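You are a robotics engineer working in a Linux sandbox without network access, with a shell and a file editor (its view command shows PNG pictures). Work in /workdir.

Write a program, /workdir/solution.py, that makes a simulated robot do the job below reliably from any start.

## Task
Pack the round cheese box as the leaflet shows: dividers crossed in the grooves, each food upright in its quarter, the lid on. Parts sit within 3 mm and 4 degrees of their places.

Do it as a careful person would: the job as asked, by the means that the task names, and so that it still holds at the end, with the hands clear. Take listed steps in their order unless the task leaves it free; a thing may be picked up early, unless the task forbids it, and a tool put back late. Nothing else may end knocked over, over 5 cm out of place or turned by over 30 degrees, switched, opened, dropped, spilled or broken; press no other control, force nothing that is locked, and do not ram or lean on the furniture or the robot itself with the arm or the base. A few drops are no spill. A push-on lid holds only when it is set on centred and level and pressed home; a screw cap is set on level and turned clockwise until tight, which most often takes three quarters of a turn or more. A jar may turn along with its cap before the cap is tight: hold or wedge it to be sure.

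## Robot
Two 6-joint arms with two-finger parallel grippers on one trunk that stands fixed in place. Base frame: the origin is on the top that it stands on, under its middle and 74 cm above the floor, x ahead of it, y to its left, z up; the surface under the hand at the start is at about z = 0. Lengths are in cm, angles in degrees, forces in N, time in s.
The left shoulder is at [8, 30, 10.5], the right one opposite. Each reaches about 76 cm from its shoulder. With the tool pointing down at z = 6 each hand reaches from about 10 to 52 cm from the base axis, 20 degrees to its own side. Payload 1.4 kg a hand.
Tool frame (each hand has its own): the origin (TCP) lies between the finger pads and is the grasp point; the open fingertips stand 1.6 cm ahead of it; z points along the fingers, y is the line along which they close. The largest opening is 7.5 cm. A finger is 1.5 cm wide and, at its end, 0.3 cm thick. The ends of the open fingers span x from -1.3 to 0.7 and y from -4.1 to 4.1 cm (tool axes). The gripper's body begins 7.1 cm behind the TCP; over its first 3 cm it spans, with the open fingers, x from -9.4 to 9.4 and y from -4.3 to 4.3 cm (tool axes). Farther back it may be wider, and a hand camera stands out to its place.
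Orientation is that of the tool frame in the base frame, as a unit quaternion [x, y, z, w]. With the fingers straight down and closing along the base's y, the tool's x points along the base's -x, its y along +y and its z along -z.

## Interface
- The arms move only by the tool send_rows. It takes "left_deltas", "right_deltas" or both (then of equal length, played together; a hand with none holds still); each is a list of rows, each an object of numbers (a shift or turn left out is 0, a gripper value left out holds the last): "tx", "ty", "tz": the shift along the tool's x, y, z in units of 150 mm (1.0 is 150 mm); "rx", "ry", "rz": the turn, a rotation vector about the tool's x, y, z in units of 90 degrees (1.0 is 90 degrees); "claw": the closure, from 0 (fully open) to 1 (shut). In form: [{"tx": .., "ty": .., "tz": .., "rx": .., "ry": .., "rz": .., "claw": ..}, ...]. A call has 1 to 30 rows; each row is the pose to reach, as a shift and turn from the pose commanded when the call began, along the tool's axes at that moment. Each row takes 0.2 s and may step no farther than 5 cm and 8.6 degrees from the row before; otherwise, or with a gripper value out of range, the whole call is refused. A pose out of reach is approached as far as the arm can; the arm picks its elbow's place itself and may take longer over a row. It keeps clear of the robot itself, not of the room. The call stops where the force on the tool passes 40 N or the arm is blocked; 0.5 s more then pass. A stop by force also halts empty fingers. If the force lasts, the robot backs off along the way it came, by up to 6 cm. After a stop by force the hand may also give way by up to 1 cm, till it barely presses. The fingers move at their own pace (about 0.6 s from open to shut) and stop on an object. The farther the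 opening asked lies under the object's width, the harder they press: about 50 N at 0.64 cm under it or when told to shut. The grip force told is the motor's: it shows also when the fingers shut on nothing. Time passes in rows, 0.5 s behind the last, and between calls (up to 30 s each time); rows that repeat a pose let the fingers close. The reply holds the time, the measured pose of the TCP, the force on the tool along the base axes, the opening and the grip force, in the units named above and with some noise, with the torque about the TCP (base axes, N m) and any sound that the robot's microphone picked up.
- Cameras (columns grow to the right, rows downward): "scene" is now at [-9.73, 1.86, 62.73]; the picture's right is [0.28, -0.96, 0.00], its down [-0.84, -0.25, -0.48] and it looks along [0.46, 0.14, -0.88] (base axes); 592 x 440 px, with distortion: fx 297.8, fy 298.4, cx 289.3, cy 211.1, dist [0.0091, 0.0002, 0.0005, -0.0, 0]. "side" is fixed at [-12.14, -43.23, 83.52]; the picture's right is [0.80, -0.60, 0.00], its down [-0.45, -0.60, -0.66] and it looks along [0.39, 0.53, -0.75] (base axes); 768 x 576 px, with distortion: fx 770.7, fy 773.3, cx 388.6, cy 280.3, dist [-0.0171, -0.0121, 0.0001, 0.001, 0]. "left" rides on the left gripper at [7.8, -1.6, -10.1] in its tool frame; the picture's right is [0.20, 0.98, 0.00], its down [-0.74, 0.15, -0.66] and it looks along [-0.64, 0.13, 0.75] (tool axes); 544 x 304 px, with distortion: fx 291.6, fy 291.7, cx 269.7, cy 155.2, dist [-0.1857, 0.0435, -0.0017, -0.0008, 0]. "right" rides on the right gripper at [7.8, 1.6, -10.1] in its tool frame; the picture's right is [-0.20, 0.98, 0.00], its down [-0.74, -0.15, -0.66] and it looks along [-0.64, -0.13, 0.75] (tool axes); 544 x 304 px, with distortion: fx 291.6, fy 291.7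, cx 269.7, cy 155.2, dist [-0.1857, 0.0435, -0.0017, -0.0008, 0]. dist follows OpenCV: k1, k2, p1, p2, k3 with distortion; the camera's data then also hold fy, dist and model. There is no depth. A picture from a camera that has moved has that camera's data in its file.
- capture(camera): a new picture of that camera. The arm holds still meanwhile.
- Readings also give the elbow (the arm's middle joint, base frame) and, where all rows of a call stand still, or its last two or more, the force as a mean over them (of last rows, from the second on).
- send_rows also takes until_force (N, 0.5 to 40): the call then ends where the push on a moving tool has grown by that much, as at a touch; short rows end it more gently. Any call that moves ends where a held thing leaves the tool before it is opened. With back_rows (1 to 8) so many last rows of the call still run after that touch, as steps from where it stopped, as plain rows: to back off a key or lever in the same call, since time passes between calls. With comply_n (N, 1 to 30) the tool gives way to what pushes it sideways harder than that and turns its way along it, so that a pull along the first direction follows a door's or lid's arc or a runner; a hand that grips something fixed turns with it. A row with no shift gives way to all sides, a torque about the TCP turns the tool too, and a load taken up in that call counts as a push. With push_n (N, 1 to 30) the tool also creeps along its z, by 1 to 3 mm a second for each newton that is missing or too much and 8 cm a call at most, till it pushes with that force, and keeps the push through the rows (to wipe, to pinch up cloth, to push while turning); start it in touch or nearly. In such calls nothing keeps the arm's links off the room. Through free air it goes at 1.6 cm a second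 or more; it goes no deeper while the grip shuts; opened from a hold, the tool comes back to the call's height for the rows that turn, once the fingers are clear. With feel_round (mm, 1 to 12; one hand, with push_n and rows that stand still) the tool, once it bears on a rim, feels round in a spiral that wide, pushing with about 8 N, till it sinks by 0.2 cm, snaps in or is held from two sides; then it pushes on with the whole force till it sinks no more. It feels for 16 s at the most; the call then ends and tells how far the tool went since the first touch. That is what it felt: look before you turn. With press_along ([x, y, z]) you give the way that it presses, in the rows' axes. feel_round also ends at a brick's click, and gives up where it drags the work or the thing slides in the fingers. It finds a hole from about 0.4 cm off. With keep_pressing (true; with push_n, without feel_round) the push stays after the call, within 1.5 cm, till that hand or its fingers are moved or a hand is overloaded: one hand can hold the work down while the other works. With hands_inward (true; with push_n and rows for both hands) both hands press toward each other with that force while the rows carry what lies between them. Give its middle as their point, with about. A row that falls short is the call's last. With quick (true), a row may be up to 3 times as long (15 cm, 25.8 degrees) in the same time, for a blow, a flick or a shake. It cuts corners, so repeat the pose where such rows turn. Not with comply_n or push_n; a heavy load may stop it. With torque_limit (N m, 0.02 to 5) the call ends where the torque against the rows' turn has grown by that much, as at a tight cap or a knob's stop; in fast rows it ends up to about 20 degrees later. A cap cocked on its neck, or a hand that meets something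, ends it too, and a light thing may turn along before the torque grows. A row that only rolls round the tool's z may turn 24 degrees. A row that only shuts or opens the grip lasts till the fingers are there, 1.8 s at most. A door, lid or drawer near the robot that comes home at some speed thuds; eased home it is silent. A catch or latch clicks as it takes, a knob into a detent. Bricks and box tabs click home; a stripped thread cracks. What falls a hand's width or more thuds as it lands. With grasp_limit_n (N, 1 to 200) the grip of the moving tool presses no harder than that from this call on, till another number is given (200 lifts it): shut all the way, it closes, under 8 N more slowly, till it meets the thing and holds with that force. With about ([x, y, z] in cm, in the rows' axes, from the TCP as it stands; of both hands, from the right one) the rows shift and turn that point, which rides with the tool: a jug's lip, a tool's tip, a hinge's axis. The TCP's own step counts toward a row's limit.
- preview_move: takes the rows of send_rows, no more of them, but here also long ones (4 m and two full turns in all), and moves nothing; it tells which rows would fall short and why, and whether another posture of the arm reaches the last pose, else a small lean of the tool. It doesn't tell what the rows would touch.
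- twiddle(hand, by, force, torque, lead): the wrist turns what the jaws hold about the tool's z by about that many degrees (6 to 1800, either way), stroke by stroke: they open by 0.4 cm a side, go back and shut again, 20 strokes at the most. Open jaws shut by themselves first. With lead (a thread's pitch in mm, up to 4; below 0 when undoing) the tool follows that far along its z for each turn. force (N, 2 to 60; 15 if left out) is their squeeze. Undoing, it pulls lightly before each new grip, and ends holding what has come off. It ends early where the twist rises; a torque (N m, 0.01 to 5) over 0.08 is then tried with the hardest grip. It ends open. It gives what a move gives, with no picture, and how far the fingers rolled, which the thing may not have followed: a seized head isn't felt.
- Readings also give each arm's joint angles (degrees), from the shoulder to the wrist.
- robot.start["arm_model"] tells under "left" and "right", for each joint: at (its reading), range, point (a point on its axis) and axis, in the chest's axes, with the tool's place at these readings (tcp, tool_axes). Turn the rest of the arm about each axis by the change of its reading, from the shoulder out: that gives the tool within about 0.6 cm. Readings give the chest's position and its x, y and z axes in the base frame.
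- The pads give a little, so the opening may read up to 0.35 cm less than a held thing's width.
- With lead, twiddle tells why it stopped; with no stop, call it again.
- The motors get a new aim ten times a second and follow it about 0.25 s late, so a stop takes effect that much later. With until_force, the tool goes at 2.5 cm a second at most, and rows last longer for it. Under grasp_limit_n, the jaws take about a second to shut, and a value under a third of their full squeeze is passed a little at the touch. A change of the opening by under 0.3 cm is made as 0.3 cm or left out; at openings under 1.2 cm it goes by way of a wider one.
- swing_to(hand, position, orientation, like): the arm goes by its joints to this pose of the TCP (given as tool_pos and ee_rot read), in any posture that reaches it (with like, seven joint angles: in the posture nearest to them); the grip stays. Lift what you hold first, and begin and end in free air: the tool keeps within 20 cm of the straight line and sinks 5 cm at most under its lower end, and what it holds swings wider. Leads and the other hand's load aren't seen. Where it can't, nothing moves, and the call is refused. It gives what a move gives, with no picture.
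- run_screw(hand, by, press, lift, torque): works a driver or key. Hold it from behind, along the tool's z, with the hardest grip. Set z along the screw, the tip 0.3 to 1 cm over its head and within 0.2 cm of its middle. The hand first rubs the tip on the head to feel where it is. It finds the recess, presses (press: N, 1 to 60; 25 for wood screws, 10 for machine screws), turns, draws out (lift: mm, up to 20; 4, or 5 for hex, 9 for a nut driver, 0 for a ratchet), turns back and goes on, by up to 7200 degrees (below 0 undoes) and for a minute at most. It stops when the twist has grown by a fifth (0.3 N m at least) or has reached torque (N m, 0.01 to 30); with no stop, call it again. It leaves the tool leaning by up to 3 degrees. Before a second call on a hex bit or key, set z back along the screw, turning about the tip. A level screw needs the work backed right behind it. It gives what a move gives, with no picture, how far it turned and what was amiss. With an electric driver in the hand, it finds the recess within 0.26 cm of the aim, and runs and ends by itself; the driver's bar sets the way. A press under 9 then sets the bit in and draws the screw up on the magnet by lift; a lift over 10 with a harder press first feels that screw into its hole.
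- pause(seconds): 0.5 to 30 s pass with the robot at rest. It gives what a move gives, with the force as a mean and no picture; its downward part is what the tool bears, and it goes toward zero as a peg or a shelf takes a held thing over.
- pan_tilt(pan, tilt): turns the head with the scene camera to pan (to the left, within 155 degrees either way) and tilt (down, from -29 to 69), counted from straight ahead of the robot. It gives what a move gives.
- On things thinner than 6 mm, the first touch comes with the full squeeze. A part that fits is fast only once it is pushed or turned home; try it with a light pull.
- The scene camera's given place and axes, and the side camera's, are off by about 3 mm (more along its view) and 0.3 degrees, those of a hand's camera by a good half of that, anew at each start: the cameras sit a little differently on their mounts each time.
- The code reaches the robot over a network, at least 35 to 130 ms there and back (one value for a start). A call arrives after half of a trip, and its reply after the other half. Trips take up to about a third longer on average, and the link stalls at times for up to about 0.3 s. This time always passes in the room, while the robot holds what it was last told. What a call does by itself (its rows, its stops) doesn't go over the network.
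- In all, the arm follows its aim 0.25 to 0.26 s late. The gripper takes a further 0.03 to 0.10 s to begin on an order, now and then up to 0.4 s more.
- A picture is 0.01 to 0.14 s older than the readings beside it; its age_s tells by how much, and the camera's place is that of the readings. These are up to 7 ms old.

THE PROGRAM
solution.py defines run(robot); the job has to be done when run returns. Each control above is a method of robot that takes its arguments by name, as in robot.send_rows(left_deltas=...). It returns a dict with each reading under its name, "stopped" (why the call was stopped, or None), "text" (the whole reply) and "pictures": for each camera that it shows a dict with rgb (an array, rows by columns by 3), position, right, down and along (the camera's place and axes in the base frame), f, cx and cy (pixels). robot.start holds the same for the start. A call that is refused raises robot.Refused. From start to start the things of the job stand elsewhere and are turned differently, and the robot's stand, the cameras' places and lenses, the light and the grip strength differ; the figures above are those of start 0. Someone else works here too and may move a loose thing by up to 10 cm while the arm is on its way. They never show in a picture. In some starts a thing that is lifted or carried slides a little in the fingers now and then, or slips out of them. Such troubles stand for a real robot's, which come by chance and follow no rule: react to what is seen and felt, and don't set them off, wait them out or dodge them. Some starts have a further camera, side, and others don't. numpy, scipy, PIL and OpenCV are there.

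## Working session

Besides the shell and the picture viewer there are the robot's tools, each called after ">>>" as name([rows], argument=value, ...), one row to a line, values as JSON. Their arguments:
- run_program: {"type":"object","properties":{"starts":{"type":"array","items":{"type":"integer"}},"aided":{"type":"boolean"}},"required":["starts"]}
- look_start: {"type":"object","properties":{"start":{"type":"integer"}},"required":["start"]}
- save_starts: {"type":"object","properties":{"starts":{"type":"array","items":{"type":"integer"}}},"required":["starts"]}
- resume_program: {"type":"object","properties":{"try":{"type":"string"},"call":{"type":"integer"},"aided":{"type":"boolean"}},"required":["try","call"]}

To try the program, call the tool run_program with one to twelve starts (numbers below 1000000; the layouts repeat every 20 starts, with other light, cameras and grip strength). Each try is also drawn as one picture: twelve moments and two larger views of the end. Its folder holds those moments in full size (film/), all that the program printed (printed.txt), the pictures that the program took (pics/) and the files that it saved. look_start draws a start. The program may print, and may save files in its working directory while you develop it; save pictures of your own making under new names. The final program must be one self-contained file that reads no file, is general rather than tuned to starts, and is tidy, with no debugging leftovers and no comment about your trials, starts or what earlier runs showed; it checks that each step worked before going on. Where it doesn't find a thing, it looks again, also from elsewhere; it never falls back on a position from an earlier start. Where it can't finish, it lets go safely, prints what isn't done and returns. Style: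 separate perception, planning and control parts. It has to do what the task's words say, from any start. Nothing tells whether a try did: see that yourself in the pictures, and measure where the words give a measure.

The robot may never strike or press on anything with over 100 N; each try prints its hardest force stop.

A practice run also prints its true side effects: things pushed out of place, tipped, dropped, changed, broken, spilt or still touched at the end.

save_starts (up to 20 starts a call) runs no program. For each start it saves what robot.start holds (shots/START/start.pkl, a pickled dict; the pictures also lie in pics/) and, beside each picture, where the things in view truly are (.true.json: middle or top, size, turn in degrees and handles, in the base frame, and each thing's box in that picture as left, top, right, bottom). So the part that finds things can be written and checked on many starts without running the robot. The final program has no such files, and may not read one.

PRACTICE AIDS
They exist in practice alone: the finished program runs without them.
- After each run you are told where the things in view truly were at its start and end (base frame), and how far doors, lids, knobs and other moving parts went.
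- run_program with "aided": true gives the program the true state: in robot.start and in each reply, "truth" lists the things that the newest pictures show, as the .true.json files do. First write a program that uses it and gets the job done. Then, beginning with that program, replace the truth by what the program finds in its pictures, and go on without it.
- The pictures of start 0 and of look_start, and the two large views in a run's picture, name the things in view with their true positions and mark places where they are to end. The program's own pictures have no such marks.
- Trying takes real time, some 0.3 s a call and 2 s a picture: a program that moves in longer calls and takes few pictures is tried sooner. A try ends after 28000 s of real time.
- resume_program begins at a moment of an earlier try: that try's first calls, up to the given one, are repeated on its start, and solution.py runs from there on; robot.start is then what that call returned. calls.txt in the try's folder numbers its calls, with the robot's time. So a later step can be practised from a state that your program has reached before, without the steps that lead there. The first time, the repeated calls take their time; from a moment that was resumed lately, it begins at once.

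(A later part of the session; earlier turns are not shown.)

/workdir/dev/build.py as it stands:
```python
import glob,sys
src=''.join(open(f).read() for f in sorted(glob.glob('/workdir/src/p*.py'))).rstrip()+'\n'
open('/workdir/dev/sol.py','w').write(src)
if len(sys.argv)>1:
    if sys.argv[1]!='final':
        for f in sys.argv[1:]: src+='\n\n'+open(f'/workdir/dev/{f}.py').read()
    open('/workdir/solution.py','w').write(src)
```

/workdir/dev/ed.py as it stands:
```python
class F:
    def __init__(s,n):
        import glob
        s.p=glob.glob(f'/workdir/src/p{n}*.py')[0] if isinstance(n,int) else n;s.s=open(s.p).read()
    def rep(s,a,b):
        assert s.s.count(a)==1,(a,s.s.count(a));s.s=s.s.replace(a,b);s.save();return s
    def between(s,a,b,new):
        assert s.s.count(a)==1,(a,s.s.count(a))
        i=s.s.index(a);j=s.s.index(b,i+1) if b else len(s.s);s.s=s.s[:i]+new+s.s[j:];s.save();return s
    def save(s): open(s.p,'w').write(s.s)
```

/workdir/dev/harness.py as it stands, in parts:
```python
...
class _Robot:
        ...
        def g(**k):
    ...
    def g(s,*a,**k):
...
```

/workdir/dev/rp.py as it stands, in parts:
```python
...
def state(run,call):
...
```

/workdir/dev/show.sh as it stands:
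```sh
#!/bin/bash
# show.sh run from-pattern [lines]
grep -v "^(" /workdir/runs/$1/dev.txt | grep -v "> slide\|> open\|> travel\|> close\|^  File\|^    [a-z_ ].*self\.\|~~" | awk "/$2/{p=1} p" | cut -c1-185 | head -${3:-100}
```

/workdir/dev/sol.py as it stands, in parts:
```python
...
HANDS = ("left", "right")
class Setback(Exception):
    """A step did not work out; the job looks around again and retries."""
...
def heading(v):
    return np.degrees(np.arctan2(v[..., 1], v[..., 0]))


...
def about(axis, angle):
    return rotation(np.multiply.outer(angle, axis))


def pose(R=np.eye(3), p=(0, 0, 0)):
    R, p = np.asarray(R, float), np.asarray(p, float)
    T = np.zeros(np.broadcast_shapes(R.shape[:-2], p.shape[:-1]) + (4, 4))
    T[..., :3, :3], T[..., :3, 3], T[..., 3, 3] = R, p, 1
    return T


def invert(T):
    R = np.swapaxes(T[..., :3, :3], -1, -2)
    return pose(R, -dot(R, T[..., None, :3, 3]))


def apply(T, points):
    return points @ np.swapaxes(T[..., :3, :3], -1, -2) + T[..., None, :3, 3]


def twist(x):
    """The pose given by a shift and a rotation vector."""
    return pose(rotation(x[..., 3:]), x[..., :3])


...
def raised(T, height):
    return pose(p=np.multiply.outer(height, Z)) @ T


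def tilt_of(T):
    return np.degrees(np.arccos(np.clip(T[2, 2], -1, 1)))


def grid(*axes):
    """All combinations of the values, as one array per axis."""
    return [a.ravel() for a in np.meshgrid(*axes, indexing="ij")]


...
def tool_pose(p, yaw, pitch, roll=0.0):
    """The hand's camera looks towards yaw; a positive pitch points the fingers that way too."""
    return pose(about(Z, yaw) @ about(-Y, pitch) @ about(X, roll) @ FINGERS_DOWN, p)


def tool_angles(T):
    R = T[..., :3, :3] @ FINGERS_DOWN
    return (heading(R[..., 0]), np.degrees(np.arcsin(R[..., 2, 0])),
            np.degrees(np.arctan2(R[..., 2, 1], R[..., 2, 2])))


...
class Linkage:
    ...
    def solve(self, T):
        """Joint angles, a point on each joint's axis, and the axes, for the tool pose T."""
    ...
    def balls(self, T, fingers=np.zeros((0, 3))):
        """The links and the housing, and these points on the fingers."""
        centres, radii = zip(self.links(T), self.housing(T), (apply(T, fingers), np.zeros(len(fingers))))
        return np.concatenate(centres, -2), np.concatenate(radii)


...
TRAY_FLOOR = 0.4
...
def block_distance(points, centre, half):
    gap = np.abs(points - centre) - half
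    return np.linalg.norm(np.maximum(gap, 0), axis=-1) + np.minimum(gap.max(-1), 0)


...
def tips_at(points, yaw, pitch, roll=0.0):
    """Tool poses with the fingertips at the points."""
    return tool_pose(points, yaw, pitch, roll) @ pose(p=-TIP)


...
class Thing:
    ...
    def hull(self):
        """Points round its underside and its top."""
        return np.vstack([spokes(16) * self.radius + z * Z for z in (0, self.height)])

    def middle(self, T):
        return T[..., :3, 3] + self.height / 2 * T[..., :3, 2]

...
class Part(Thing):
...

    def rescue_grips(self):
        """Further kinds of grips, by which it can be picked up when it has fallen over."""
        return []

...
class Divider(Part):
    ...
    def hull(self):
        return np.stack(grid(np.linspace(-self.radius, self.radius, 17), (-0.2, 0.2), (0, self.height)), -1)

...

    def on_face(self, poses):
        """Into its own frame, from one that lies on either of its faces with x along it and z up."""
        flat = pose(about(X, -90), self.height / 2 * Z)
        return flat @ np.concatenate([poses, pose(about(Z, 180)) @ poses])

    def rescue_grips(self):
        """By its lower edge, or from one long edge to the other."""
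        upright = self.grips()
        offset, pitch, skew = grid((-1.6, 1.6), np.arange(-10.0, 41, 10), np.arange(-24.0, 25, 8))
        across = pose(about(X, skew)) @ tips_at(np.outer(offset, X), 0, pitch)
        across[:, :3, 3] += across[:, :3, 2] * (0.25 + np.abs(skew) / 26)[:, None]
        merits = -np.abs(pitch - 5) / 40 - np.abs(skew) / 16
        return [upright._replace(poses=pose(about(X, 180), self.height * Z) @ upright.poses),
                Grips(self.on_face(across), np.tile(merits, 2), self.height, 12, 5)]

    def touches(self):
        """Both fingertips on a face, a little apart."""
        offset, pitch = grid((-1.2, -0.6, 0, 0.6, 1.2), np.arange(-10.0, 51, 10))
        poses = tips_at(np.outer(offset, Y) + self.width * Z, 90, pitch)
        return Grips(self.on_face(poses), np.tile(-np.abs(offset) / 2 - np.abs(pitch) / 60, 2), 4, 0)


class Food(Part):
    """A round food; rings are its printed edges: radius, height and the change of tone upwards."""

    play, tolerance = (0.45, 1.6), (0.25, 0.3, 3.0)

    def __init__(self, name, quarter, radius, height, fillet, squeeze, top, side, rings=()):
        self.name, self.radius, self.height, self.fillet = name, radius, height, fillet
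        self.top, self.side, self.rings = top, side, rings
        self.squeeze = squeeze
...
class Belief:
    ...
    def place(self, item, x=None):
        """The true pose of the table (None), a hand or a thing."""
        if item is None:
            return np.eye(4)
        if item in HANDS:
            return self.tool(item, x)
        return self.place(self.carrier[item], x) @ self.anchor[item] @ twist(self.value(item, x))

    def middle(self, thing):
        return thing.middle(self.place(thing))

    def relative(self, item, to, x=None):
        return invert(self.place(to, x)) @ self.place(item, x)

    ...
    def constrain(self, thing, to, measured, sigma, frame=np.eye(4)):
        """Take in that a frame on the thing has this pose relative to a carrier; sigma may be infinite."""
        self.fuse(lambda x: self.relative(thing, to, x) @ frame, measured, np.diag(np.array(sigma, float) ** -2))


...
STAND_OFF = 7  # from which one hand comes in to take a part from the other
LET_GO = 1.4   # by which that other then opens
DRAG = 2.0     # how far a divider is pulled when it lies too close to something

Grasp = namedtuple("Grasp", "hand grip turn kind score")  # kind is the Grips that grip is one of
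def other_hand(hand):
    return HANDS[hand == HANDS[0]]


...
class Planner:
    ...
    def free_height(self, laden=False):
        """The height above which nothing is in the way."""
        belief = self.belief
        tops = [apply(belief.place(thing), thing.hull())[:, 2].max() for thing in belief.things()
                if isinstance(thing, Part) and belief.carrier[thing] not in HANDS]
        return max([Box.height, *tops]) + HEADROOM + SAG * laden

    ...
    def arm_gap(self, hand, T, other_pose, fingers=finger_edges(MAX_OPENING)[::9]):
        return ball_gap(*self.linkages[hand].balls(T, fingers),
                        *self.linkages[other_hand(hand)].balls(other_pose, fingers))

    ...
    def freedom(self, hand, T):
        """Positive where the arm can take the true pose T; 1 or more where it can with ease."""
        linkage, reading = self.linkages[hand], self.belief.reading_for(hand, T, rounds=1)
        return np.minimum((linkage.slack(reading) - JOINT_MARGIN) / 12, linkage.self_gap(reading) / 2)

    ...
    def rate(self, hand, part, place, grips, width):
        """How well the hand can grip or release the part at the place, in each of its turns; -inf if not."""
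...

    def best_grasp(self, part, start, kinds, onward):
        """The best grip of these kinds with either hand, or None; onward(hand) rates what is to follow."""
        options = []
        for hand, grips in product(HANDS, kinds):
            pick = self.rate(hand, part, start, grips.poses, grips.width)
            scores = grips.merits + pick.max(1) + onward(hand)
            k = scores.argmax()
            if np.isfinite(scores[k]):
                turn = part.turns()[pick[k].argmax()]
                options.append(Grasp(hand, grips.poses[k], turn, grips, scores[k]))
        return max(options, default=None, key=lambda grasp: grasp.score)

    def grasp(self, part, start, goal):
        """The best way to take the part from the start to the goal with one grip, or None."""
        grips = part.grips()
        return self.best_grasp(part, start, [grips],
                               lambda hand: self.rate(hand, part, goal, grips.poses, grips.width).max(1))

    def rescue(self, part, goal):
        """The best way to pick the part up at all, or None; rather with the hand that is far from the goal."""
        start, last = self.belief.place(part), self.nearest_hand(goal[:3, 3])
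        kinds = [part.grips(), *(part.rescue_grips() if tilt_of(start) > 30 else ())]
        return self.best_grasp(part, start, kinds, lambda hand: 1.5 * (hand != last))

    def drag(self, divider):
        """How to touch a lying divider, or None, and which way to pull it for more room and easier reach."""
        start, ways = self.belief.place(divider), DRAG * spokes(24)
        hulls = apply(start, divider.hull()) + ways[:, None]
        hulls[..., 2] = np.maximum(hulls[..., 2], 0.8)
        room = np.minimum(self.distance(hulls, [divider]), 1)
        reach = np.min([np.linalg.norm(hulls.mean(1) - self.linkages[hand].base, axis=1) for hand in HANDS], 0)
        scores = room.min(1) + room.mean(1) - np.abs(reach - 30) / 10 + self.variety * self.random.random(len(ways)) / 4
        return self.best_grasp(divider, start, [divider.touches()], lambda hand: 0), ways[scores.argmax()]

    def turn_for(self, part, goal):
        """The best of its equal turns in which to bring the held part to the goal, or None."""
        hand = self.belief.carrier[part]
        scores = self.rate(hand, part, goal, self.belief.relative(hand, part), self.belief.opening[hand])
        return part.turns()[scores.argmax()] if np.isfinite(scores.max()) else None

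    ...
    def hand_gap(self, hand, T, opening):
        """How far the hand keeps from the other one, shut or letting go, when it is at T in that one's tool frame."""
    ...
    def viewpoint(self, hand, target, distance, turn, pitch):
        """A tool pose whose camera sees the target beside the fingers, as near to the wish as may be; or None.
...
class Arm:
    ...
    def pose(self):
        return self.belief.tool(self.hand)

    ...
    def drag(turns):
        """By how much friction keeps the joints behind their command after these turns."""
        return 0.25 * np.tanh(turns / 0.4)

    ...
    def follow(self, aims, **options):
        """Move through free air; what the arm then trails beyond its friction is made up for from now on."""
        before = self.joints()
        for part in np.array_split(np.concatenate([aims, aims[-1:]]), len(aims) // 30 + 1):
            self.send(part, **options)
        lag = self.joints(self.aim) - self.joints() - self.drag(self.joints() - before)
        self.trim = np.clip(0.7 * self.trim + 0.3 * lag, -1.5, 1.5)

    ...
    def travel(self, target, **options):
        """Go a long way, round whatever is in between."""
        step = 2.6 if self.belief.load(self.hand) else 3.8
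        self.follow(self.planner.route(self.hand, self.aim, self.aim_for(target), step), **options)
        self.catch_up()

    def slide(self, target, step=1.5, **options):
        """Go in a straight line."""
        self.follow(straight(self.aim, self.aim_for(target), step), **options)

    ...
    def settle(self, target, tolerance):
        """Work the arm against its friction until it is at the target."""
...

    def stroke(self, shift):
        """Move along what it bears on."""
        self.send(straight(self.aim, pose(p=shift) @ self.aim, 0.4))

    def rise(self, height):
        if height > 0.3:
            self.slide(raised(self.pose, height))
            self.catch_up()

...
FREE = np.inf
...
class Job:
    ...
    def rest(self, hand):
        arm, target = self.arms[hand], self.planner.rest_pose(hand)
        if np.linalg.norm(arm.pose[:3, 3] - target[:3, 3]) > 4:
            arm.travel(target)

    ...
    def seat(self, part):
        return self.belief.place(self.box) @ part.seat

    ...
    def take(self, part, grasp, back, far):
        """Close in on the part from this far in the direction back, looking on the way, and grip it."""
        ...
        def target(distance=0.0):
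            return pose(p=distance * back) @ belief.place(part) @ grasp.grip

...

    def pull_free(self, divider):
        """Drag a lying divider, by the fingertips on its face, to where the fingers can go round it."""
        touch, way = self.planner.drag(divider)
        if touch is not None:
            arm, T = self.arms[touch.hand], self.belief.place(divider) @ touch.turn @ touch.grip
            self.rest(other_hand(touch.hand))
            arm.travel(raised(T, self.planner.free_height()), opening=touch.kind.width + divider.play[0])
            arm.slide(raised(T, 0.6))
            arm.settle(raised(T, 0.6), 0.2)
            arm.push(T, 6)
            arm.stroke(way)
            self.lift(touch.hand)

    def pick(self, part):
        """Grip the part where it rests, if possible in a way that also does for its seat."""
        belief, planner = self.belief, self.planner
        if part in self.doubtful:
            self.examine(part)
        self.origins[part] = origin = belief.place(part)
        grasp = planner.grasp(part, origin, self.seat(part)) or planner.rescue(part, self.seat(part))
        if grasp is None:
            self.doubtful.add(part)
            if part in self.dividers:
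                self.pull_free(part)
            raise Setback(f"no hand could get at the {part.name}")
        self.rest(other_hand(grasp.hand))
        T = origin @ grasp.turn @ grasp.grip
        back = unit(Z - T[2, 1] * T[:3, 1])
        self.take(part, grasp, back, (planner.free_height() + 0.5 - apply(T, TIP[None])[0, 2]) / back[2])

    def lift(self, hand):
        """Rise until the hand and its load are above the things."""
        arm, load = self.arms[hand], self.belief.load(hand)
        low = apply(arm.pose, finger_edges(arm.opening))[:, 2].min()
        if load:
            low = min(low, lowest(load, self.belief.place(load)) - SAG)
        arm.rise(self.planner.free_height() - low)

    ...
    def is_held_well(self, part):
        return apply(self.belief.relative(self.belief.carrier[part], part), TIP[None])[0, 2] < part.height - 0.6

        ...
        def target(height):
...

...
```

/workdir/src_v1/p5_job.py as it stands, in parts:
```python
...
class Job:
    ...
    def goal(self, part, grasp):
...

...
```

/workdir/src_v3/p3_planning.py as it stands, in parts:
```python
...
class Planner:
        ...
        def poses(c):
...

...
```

```bash
cd /workdir/dev; cat > e_a.py <<'E'
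from ed import F
F(1).rep('''# Tool poses in a part's frame to choose from, how well each holds it, its width there, the force to use,
# and by how many degrees it may sway about the tool's x.
Grips = namedtuple("Grips", "poses merits width squeeze sway", defaults=[0.25])
''','''class Rack:
    """The two pairs of blocks on the tray between which a divider stands at the pose T."""

    def __init__(self, T):
        self.frame = invert(T)

    def distance(self, points):
        return block_distance(np.abs(apply(self.frame, points)), (4.9, 0, 0), (0.6, 0.95, 1.6))


# Tool poses in a part's frame to choose from, how well each holds it, its width there, the force to use,
# by how many degrees it may sway about the tool's x, and how exactly the hand has to be placed.
Grips = namedtuple("Grips", "poses merits width squeeze sway tolerance", defaults=[0.25, 0.13])
''').rep("np.tile(merits, 2), self.height, 12, 5)]","np.tile(merits, 2), self.height, 12, 5, 0.3)]")
F(2).rep("        self.trays = []\n","        self.trays, self.racks = [], []\n")
F(2).between("    def assume(self, thing, T):","        yaw, yaw_sigma =",'''    def ground(self, thing, T):
        """The height of what the thing at the pose T rests on, and how well that is known."""
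        inset = max((tray.inset(thing.middle(T)[None])[0] for tray in self.belief.trays), default=0)
        if inset < -1 or not isinstance(thing, Part):
            return 0, 0.02
        return (TRAY_FLOOR, 0.03) if inset > 1 else (TRAY_FLOOR / 2, TRAY_FLOOR / 2)

    def assume(self, thing, T):
        """Believe that the thing stands level on the ground, at about the pose T."""
        belief, (z, z_sigma) = self.belief, self.ground(thing, T)
''')
F(2).rep('''    def find_grooves(self''','''    def lay_flat(self, divider):
        """A divider that seems to lie nearly flat on the ground does so."""
        T = self.belief.place(divider)
        z, z_sigma = self.ground(divider, T)
        if apply(T, divider.hull())[:, 2].max() < z + divider.width + 0.5:
            face = pose(about(Z, heading(T[:, 0])) @ about(X, 90 * np.sign(T[2, 1])), T[:3, 3])
            face[2, 3] = z + divider.width / 2
            self.belief.constrain(divider, None, face, [FREE, z_sigma, FREE, 0.2, FREE, 0.1])

    def find_grooves(self''')
F(2).rep('''NUDGED = np''','''FREE = np.inf
NUDGED = np''')
F(5).rep("FREE = np.inf\n","")
F(3).rep("for tray in self.belief.trays)])","for tray in self.belief.trays + self.belief.racks)])")
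F(3).between("    def offers(self, hand):","    def viewpoint(",'''    def meeting_room(self, giver, offers, takes):
        """Positive where the giver can hold its load out at the offer, and the other hand come in to the take."""
        taker, load = other_hand(giver), self.belief.load(giver)
        low = apply(offers @ self.belief.relative(load, giver), load.hull())[..., 2].min(-1)
        margins = [low - self.free_height(laden=True), self.arm_gap(taker, offers @ takes, offers, NO_POINTS) - 2.2]
        for hand, T in ((giver, offers), (taker, offers @ takes)):
            centres, radii = self.linkages[hand].balls(T)
            margins += [2 * self.freedom(hand, T) - 1, 2 * self.freedom(hand, T @ pose(p=-STAND_OFF * Z)) - 1,
                        (self.distance(centres[:, 1:], [load]) - radii[1:]).min(-1) - 2.2]
        return np.minimum.reduce(margins)

    def best_meeting(self, giver, takes, merits):
        """The best offer and the index of its take, by sampling ever closer round the best so far; or None."""
        count, random = 1500, self.random
        x, y, z, yaw, pitch, roll = random.uniform((20, -12, 11, -110, -20, -100), (44, 12, 24, 110, 70, 100), (count, 6)).T
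        spots = np.c_[x, y, z]
        offers = tool_pose(spots, heading(spots - self.linkages[giver].base) + yaw, pitch, roll)
        choice = random.integers(len(takes), size=count)
        for spread in (1, 0.8, 0.6, 0.45, 0.3, 0.2, 0):
            room = self.meeting_room(giver, offers, takes[choice])
            strain = self.strain(giver, offers) + self.strain(other_hand(giver), offers @ takes[choice])
            scores = 8 * np.minimum(room, 0.2) + np.minimum(room, 1.5) + merits[choice] - strain - offers[:, 2, 3] / 15
            best = np.argsort(-scores)[:60]
            offers, choice, room = offers[np.tile(best, 20)], choice[np.tile(best, 20)], room[best[0]]
            offers[60:] @= twist(spread * random.normal(0, (3, 3, 3, 18, 18, 18), (len(offers) - 60, 6)))
            choice[700:] = random.integers(len(takes), size=len(choice) - 700) if spread else 0
        return (offers[0], choice[0]) if room > 0 else None

    def meeting(self, part, goal):
        """Where to hold out the part, and the grasp with which the other hand takes it on towards the goal."""
        giver, turns = self.belief.carrier[part], part.turns()
        taker = other_hand(giver)
        for grips in (part.grips(), *part.rescue_grips()):
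            takes = self.belief.relative(part, giver) @ turns @ grips.poses[:, None]
            gap = self.hand_gap(taker, takes, grips.width + part.play[1])
            onward = np.maximum(self.rate(taker, part, goal, grips.poses, grips.width).max(1), -2)
            merits, able = (grips.merits + onward)[:, None] + 2 * np.minimum(gap, 1.2), gap > 0.3
            found = able.any() and self.best_meeting(giver, takes[able], merits[able])
            if found:
                k, turn = np.argwhere(able)[found[1]]
                return found[0], Grasp(taker, grips.poses[k], turns[turn], grips, merits[k, turn])
        raise Setback(f"the {part.name} can't be brought to its place")

''')
F(1).rep("def balls(self, T, fingers=np.zeros((0, 3))):","def balls(self, T, fingers=NO_POINTS):").rep("MAX_OPENING = 7.5\n","MAX_OPENING = 7.5\nNO_POINTS = np.zeros((0, 3))\n")
F(5).rep("arm.settle(target(), 0.13)","arm.settle(target(), grasp.kind.tolerance)")
F(5).rep('''                self.doubtful.discard(part)
                return
''','''                self.doubtful.discard(part)
                if part in self.dividers:
                    vision.lay_flat(part)
                return
''')
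F(5).rep('''        self.origins[part] = origin = belief.place(part)
''','''        self.origins[part] = origin = belief.place(part)
        belief.racks = belief.racks or [Rack(belief.place(divider)) for divider in self.dividers]
''')
F(5).rep('''    def is_held_well(self, part):
        return apply(''','''    def is_held_well(self, part):
        """A food or the lid that hangs at the very fingertips is better stood down and gripped anew."""
        return part in self.dividers or apply(''')
E
python e_a.py; python build.py; python -c "import numpy; print(numpy.__version__)"; cat > m3.py <<'E'
import sys,rp,sol,numpy as np,time
from sol import *
for run,call in (('020_start105',170),('020_start109',40),('020_start105',67),('020_start108',150)):
  job,o=rp.state(run,call)
  B,P=job.belief,job.planner;B.racks=[]
  held=[p for p in job.parts if B.carrier[p] in HANDS]
  if not held: print('none');continue
  part=held[0];giver=B.carrier[part]
  for rep in range(3):
    t=time.time()
    try: off,g=P.meeting(part,job.seat(part))
    except Setback as e: print(run,e);continue
    T=off@B.relative(part,giver)@g.turn@g.grip
    print(run,round(time.time()-t,1),np.round(g.score,1),np.round(g.grip[:3,3],1),np.round(tool_angles(g.grip)),np.round(off[:3,3]),np.round(P.linkages[giver].solve(off)[0]),np.round(P.linkages[g.hand].solve(T)[0]),np.round(P.meeting_room(giver,off[None],invert(off)@T),1))
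E
python m3.py
```

```text
2.3.5
020_start105 1.6 7.3 [-3.6  0.   3.5] [ 0. 40.  0.] [29.  0. 26.] [ 32. -16. 131. -26.  35.  94.] [-43. -45. 138.   1. -10. -91.] [1.5]
020_start105 1.5 7.5 [-3.3  0.   3.8] [ 0. 25.  0.] [21. -1. 31.] [ 47. -41. 136. -13.  16.  85.] [-46. -52. 132.  10. -26. -79.] [1.5]
020_start105 1.4 7.9 [-4.1  0.   3.6] [ 0. 35.  0.] [25. -2. 29.] [ 34. -33. 133. -10.  32.  95.] [-54. -48. 132.  11.  -5. -93.] [1.8]
020_start109 1.6 1.7 [ 1.6 -0.   0.9] [ -0. -40. 180.] [36.  0. 19.] [ 26.   4. 128. -40.  37.  89.] [-17.  10. 126. -46. -38. -92.] [1.5]
020_start109 1.5 1.7 [ 1.6 -0.   0.9] [ -0. -40. 180.] [23.  2. 28.] [ 44. -27. 129.  -8.  28.  91.] [-29. -47. 140.  -2. -18. -94.] [1.5]
020_start109 1.6 1.7 [ 1.6 -0.   0.9] [ -0. -40. 180.] [20. -2. 27.] [ 44. -46. 139.  -1.  21.  92.] [-41. -38. 138.  -9. -13. -93.] [1.5]
020_start105 1.6 7.7 [2.2 0.  3.8] [ 0. 15.  0.] [ 30. -13.  12.] [ 34. -30. 125.  35.  -2.  17.] [-48.  14. 124. -40.  -6. -77.] [1.6]
020_start105 1.5 7.6 [2.3 0.  3.9] [ 0. 10.  0.] [ 34. -14.  13.] [ 25. -32. 132.  17.  11.   1.] [-48.  16. 122. -46.   1. -66.] [1.6]
020_start105 1.5 7.5 [2.2 0.  3.8] [ 0. 15.  0.] [ 34. -11.  13.] [ 31. -19. 118.  30.   4.   8.] [-44.  15. 125. -44.  -3. -77.] [1.7]
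none
```

```bash
cd /workdir/dev; python - <<'E'
from ed import F
F(3).rep("offers[60:] @= twist(spread * random.normal(0, (3, 3, 3, 18, 18, 18), (len(offers) - 60, 6)))","offers[60:] = offers[60:] @ twist(spread * random.normal(0, (3, 3, 3, 18, 18, 18), (1140, 6)))")
F(3).rep("random.integers(len(takes), size=len(choice) - 700) if spread else 0","random.integers(len(takes), size=500)").rep("offers[:, 2, 3] / 15","offers[:, 2, 3] / 10")
E
./show.sh 020_start104 "pull_free" 2000 | grep -v "obs box\|obs leaf\|2 rows" | head -14 | cut -c1-170; ./show.sh 020_start104 "pull_free" 3000 | grep "SETBACK\|> take\|  LOCATE\|pull_free\|stroke" | grep -v "^    LOC" | cut -c1-140 | head -30
```

```text
   > pull_free A
     #116 t291 l 9 rows  0.30666666666666664 rd [34.78 8.59 9.11]y-41.2 p8.9 r-2.2 F [-3 0 -1] w 5.38 0.1  
     #117 t294 l 8 rows   rd [34.80 8.42 2.56]y-41.3 p9.2 r-2.4 F [0 -0 1] w 5.38 0.0  
    > settle [35.06 8.21 2.81]y-39.8 p9.8 r-0.5 0.2
      settled [0.04 -0.06 -0.02] [-0.0 -0.3 -0.1]
    > push [35.06 8.21 2.21]y-39.8 p9.8 r-0.5 6
     #118 t295 l 5 rows {'until_force': 16}  rd [34.78 8.46 1.95]y-41.3 p9.3 r-2.4 F [-3 1 6] w 5.37 0.0  
    #119 t297 l 8 rows   rd [36.26 9.00 1.99]y-41.6 p9.3 r-2.9 F [-6 1 4] w 5.35 0.1  
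     #120 t300 l 10 rows   rd [36.22 8.94 8.51]y-41.7 p9.3 r-2.9 F [-0 -0 -1] w 5.38 0.0  
   SETBACK no hand could get at the divider with its notch up
> work
 > withdraw
 > survey
   #121 t305 l 21 rows   rd [35.93 54.33 11.84]y35.0 p14.6 r-1.9 F [-5 -4 -4] w 5.38 0.0  
   > pull_free A
   SETBACK no hand could get at the divider with its notch up
      LOCATE A [35.38 7.89 0.23][-0.77 0.64 0.09] est [7.65 8.61 0.25] tilt85.0 yaw-32.5 err [-1.89 1.88 -11.25] tilt2
   > pull_free A
   SETBACK no hand could get at the divider with its notch up
      LOCATE A [35.40 7.92 0.18][-0.77 0.64 0.06] est [7.63 8.64 0.20] tilt86.4 yaw-32.5 err [-1.92 1.91 -11.30] tilt2
   > pull_free A
   SETBACK no hand could get at the divider with its notch up
      LOCATE A [35.43 8.00 0.27][-0.76 0.65 0.08] est [7.53 8.67 0.30] tilt85.3 yaw-33.2 err [-2.01 1.94 -11.20] tilt2
   > pull_free A
   SETBACK no hand could get at the divider with its notch up
      LOCATE A [35.41 7.95 0.17][-0.76 0.64 0.04] est [7.58 8.65 0.20] tilt87.9 yaw-33.0 err [-1.96 1.92 -11.30] tilt2
   > pull_free A
   SETBACK no hand could get at the divider with its notch up
      LOCATE A [35.28 8.00 0.22][-0.77 0.63 -0.03] est [7.53 8.52 0.24] tilt91.4 yaw-32.3 err [-2.01 1.79 -11.26] tilt2
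   > pull_free A
   SETBACK no hand could get at the divider with its notch up
      LOCATE A [35.44 7.90 0.16][-0.77 0.63 0.05] est [7.61 8.69 0.19] tilt87.0 yaw-32.3 err [-1.93 1.97 -11.31] tilt2
   > pull_free A
   SETBACK no hand could get at the divider with its notch up
      LOCATE A [35.58 8.07 0.19][-0.76 0.65 0.03] est [7.43 8.80 0.22] tilt88.5 yaw-33.3 err [-2.12 2.07 -11.28] tilt2
   > pull_free A
   SETBACK no hand could get at the divider with its notch up
      LOCATE A [35.63 8.00 0.19][-0.77 0.64 0.06] est [7.49 8.86 0.22] tilt86.4 yaw-32.7 err [-2.06 2.13 -11.28] tilt2
   > pull_free A
   SETBACK no hand could get at the divider with its notch up
      LOCATE A [35.64 7.92 0.20][-0.77 0.64 0.08] est [7.57 8.88 0.23] tilt85.2 yaw-32.5 err [-1.97 2.15 -11.27] tilt2
    SETBACK the divider with its notch up is not where it seemed to be
      LOCATE A [35.70 7.96 0.21][-0.76 0.64 0.09] est [7.50 8.95 0.24] tilt84.8 yaw-33.0 err [-2.04 2.22 -11.26] tilt2
   > pull_free A
```

```bash
cd /workdir/dev; cat > e_b.py <<'E'
from ed import F
F(1).rep("grid((-1.6, 1.6), np.arange(-10.0, 41, 10), np.arange(-24.0, 25, 8))","grid((-6, -4, -1.6, 1.6, 4, 6), np.arange(-10.0, 41, 10), np.arange(-24.0, 25, 8))")
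F(1).rep("merits = -np.abs(pitch - 5) / 40 - np.abs(skew) / 16\n","merits = -np.abs(pitch - 5) / 40 - np.abs(skew) / 16 - np.abs(offset) / 5\n")
F(1).between("    def touches(self):","class Food(Part)",'''    def touches(self):
        """With the fingertips just before the end that its x points to, when it lies on either face."""
        yaw, pitch = np.array([(0, -10), (0, 0), (0, 10), (0, 20), (180, 25), (180, 35), (180, 45)], float).T
        poses = tips_at((self.radius + 1.1, 0, -0.15), yaw, pitch)
        poses = np.concatenate([pose(about(X, side), self.height / 2 * Z) @ poses for side in (-90, 90)])
        return Grips(poses, np.zeros(len(poses)), 1.0, 0)


''')
F(1).between("    def on_face(self, poses):","    def rescue_grips(self):\n        \"\"\"By its lower",'''    def on_face(self, poses):
        """Into its own frame, from one that lies on either of its faces with x along it and z up."""
        return np.concatenate([pose(about(X, side), self.height / 2 * Z) @ poses for side in (-90, 90)])

''')
F(1).rep('''        poses = tips_at((self.radius + 1.1, 0, -0.15), yaw, pitch)
        poses = np.concatenate([pose(about(X, side), self.height / 2 * Z) @ poses for side in (-90, 90)])
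''','''        poses = self.on_face(tips_at((self.radius + 1.1, 0, -0.15), yaw, pitch))
''')
F(3).rep("DRAG = 2.0     # how far a divider is pulled when it lies too close to something","SHOVE = 4.0    # how far a divider is pushed along when it lies too close to something")
F(3).between("    def best_grasp(","    def rescue(self",'''    def best_grasp(self, part, start, kinds, onward):
        """The best grip of these kinds with either hand, or None; onward(hand) rates what is to follow."""
        options = []
        for hand, grips in product(HANDS, kinds):
            scores = grips.merits[:, None] + self.rate(hand, part, start, grips.poses, grips.width) + onward(hand)
            k, turn = np.unravel_index(scores.argmax(), scores.shape)
            if np.isfinite(scores[k, turn]):
                options.append(Grasp(hand, grips.poses[k], part.turns()[turn], grips, scores[k, turn]))
        return max(options, default=None, key=lambda grasp: grasp.score)

    def grasp(self, part, start, goal):
        """The best way to take the part from the start to the goal with one grip, or None."""
        grips = part.grips()
        return self.best_grasp(part, start, [grips],
                               lambda hand: self.rate(hand, part, goal, grips.poses, grips.width).max(1)[:, None])

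''')
F(3).between("    def drag(self, divider):","    def turn_for(",'''    def shove(self, divider):
        """The touch from which to push a lying divider along, towards more room and easier reach; or None."""
        start = self.belief.place(divider)
        hulls = apply(start @ divider.turns() @ pose(p=-SHOVE * X), divider.hull())
        hulls[..., 2] = np.maximum(hulls[..., 2], 0.8)
        room = np.minimum(self.distance(hulls, [divider]), 1)
        reach = np.min([np.linalg.norm(hulls.mean(1) - self.linkages[hand].base, axis=1) for hand in HANDS], 0)
        prospects = 2 * room.min(1) + 2 * room.mean(1) - np.abs(reach - 30) / 5
        return self.best_grasp(divider, start, [divider.touches()], lambda hand: prospects)

''')
F(5).between("    def pull_free(self, divider):","    def pick(self, part):",'''    def shove(self, divider):
        """Push a lying divider along by one end, so that the fingers may get round it."""
        touch = self.planner.shove(divider)
        if touch is not None:
            arm, frame = self.arms[touch.hand], self.belief.place(divider) @ touch.turn
            T = frame @ touch.grip
            self.rest(other_hand(touch.hand))
            arm.travel(raised(T, self.planner.free_height()), opening=touch.kind.width + divider.play[0])
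            arm.slide(raised(T, 1))
            arm.settle(raised(T, 1), 0.15)
            arm.slide(T, 0.5)
            arm.slide(pose(p=-(SHOVE + 0.5) * frame[:3, 0]) @ T, 0.6)
            self.lift(touch.hand)

''').rep("self.pull_free(part)","self.shove(part)")
F(4).between("    def stroke(self, shift):","    def rise(self","")
E
python e_b.py; python build.py; grep -n "pull_free\|stroke\|drag" harness.py; cat > m4.py <<'E'
import sys,rp,sol,numpy as np,time
from sol import *
for run,call in (('020_start104',53),('020_start104',116),('020_start105',129),('020_start108',110)):
  job,o=rp.state(run,call)
  B,P=job.belief,job.planner;B.racks=[]
  part=[d for d in job.dividers if tilt_of(B.place(d))>30][0]
  print(np.round(B.place(part)[:3,1],2),np.round(B.middle(part),2));job.vision.lay_flat(part);print(np.round(B.place(part)[:3,1],2),np.round(B.middle(part),2))
  t=time.time();g=P.rescue(part,job.seat(part));print(run,call,round(time.time()-t,1),g and (g.hand,np.round(g.grip[:3,3],1),np.round(tool_angles(B.place(part)@g.turn@g.grip)),round(g.score,1)))
  g=P.shove(part);print('  shove',g and (g.hand,np.round((B.place(part)@g.turn@g.grip)[:3,3],1),np.round(tool_angles(B.place(part)@g.turn@g.grip)),round(g.score,1)))
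E
python m4.py; sed -n 1,200p harness.py | grep -n "for _n in\|_wrap(" | head
```

```text
[ 0.07 -0.05  1.  ] [36.66  7.08  0.24]
[ 0.01 -0.01  1.  ] [36.67  7.04  0.21]
020_start104 53 0.2 ('right', array([-2.1, -1.3,  2.2]), array([55., 20.,  1.]), np.float64(2.1))
  shove ('left', array([41.9, 14.4,  1.6]), array([55., 10.,  1.]), np.float64(0.8))
[0.01 0.   1.  ] [35.26  8.02  0.23]
[0. 0. 1.] [35.27  8.    0.2 ]
020_start104 116 0.2 ('right', array([-6.7, -1.2,  2.2]), array([51., 30.,  0.]), np.float64(1.0))
  shove ('left', array([41.2, 15.2,  1.7]), array([51., -0.,  0.]), np.float64(2.5))
[0.26 0.02 0.96] [ 48.36 -13.37   1.08]
[0.26 0.02 0.96] [ 48.36 -13.37   1.08]
020_start105 129 0.1 ('right', array([-1.6, -0.7,  2. ]), array([-85.,   0.,   1.]), np.float64(2.6))
  shove None
[ 0.51 -0.14  0.85] [ 41.16 -12.63   2.14]
[ 0.51 -0.14  0.85] [ 41.16 -12.63   2.14]
020_start108 110 0.1 ('right', array([ 1.5, -0.4,  2.4]), array([74., 21.,  8.]), np.float64(2.6))
  shove None
38:def _wrap(cls,name,after=None):
100:for _n in ('travel','slide','open','close','push','back_off'): _wrap(Arm,_n)
101:_wrap(Arm,'settle',lambda s,r,T,*a:_L('  settled',_v(s.pose[:3,3]-T[:3,3]),_v(untwist(invert(T)@s.pose)[3:],1)))
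102:for _n in [n for n in vars(Job) if callable(getattr(Job,n)) and n not in ('__init__','look','expect','middle','tool_over','goal','misfit','run','is_packed','rest','face','missing','stands_loose','fits','seat','turn_for','vantages','check_hold','lift','is_in_box','transfer','holder','is_held_well','lid_is_on','find','leeway','read','way_in')]:
103:    _wrap(Job,_n,(lambda s,r,p,*a:(_L('PACKED',_sn(p),_v(s.misfit(p)),_rel(p)),_Dev.sum.append('%s %.2f/%.2f/%.1f'%(_sn(p)[:2],*s.misfit(p))))) if _n=='pack' else None)
```

```bash
cd /workdir/dev; python build.py harness x9
```

```text
(no output)
```

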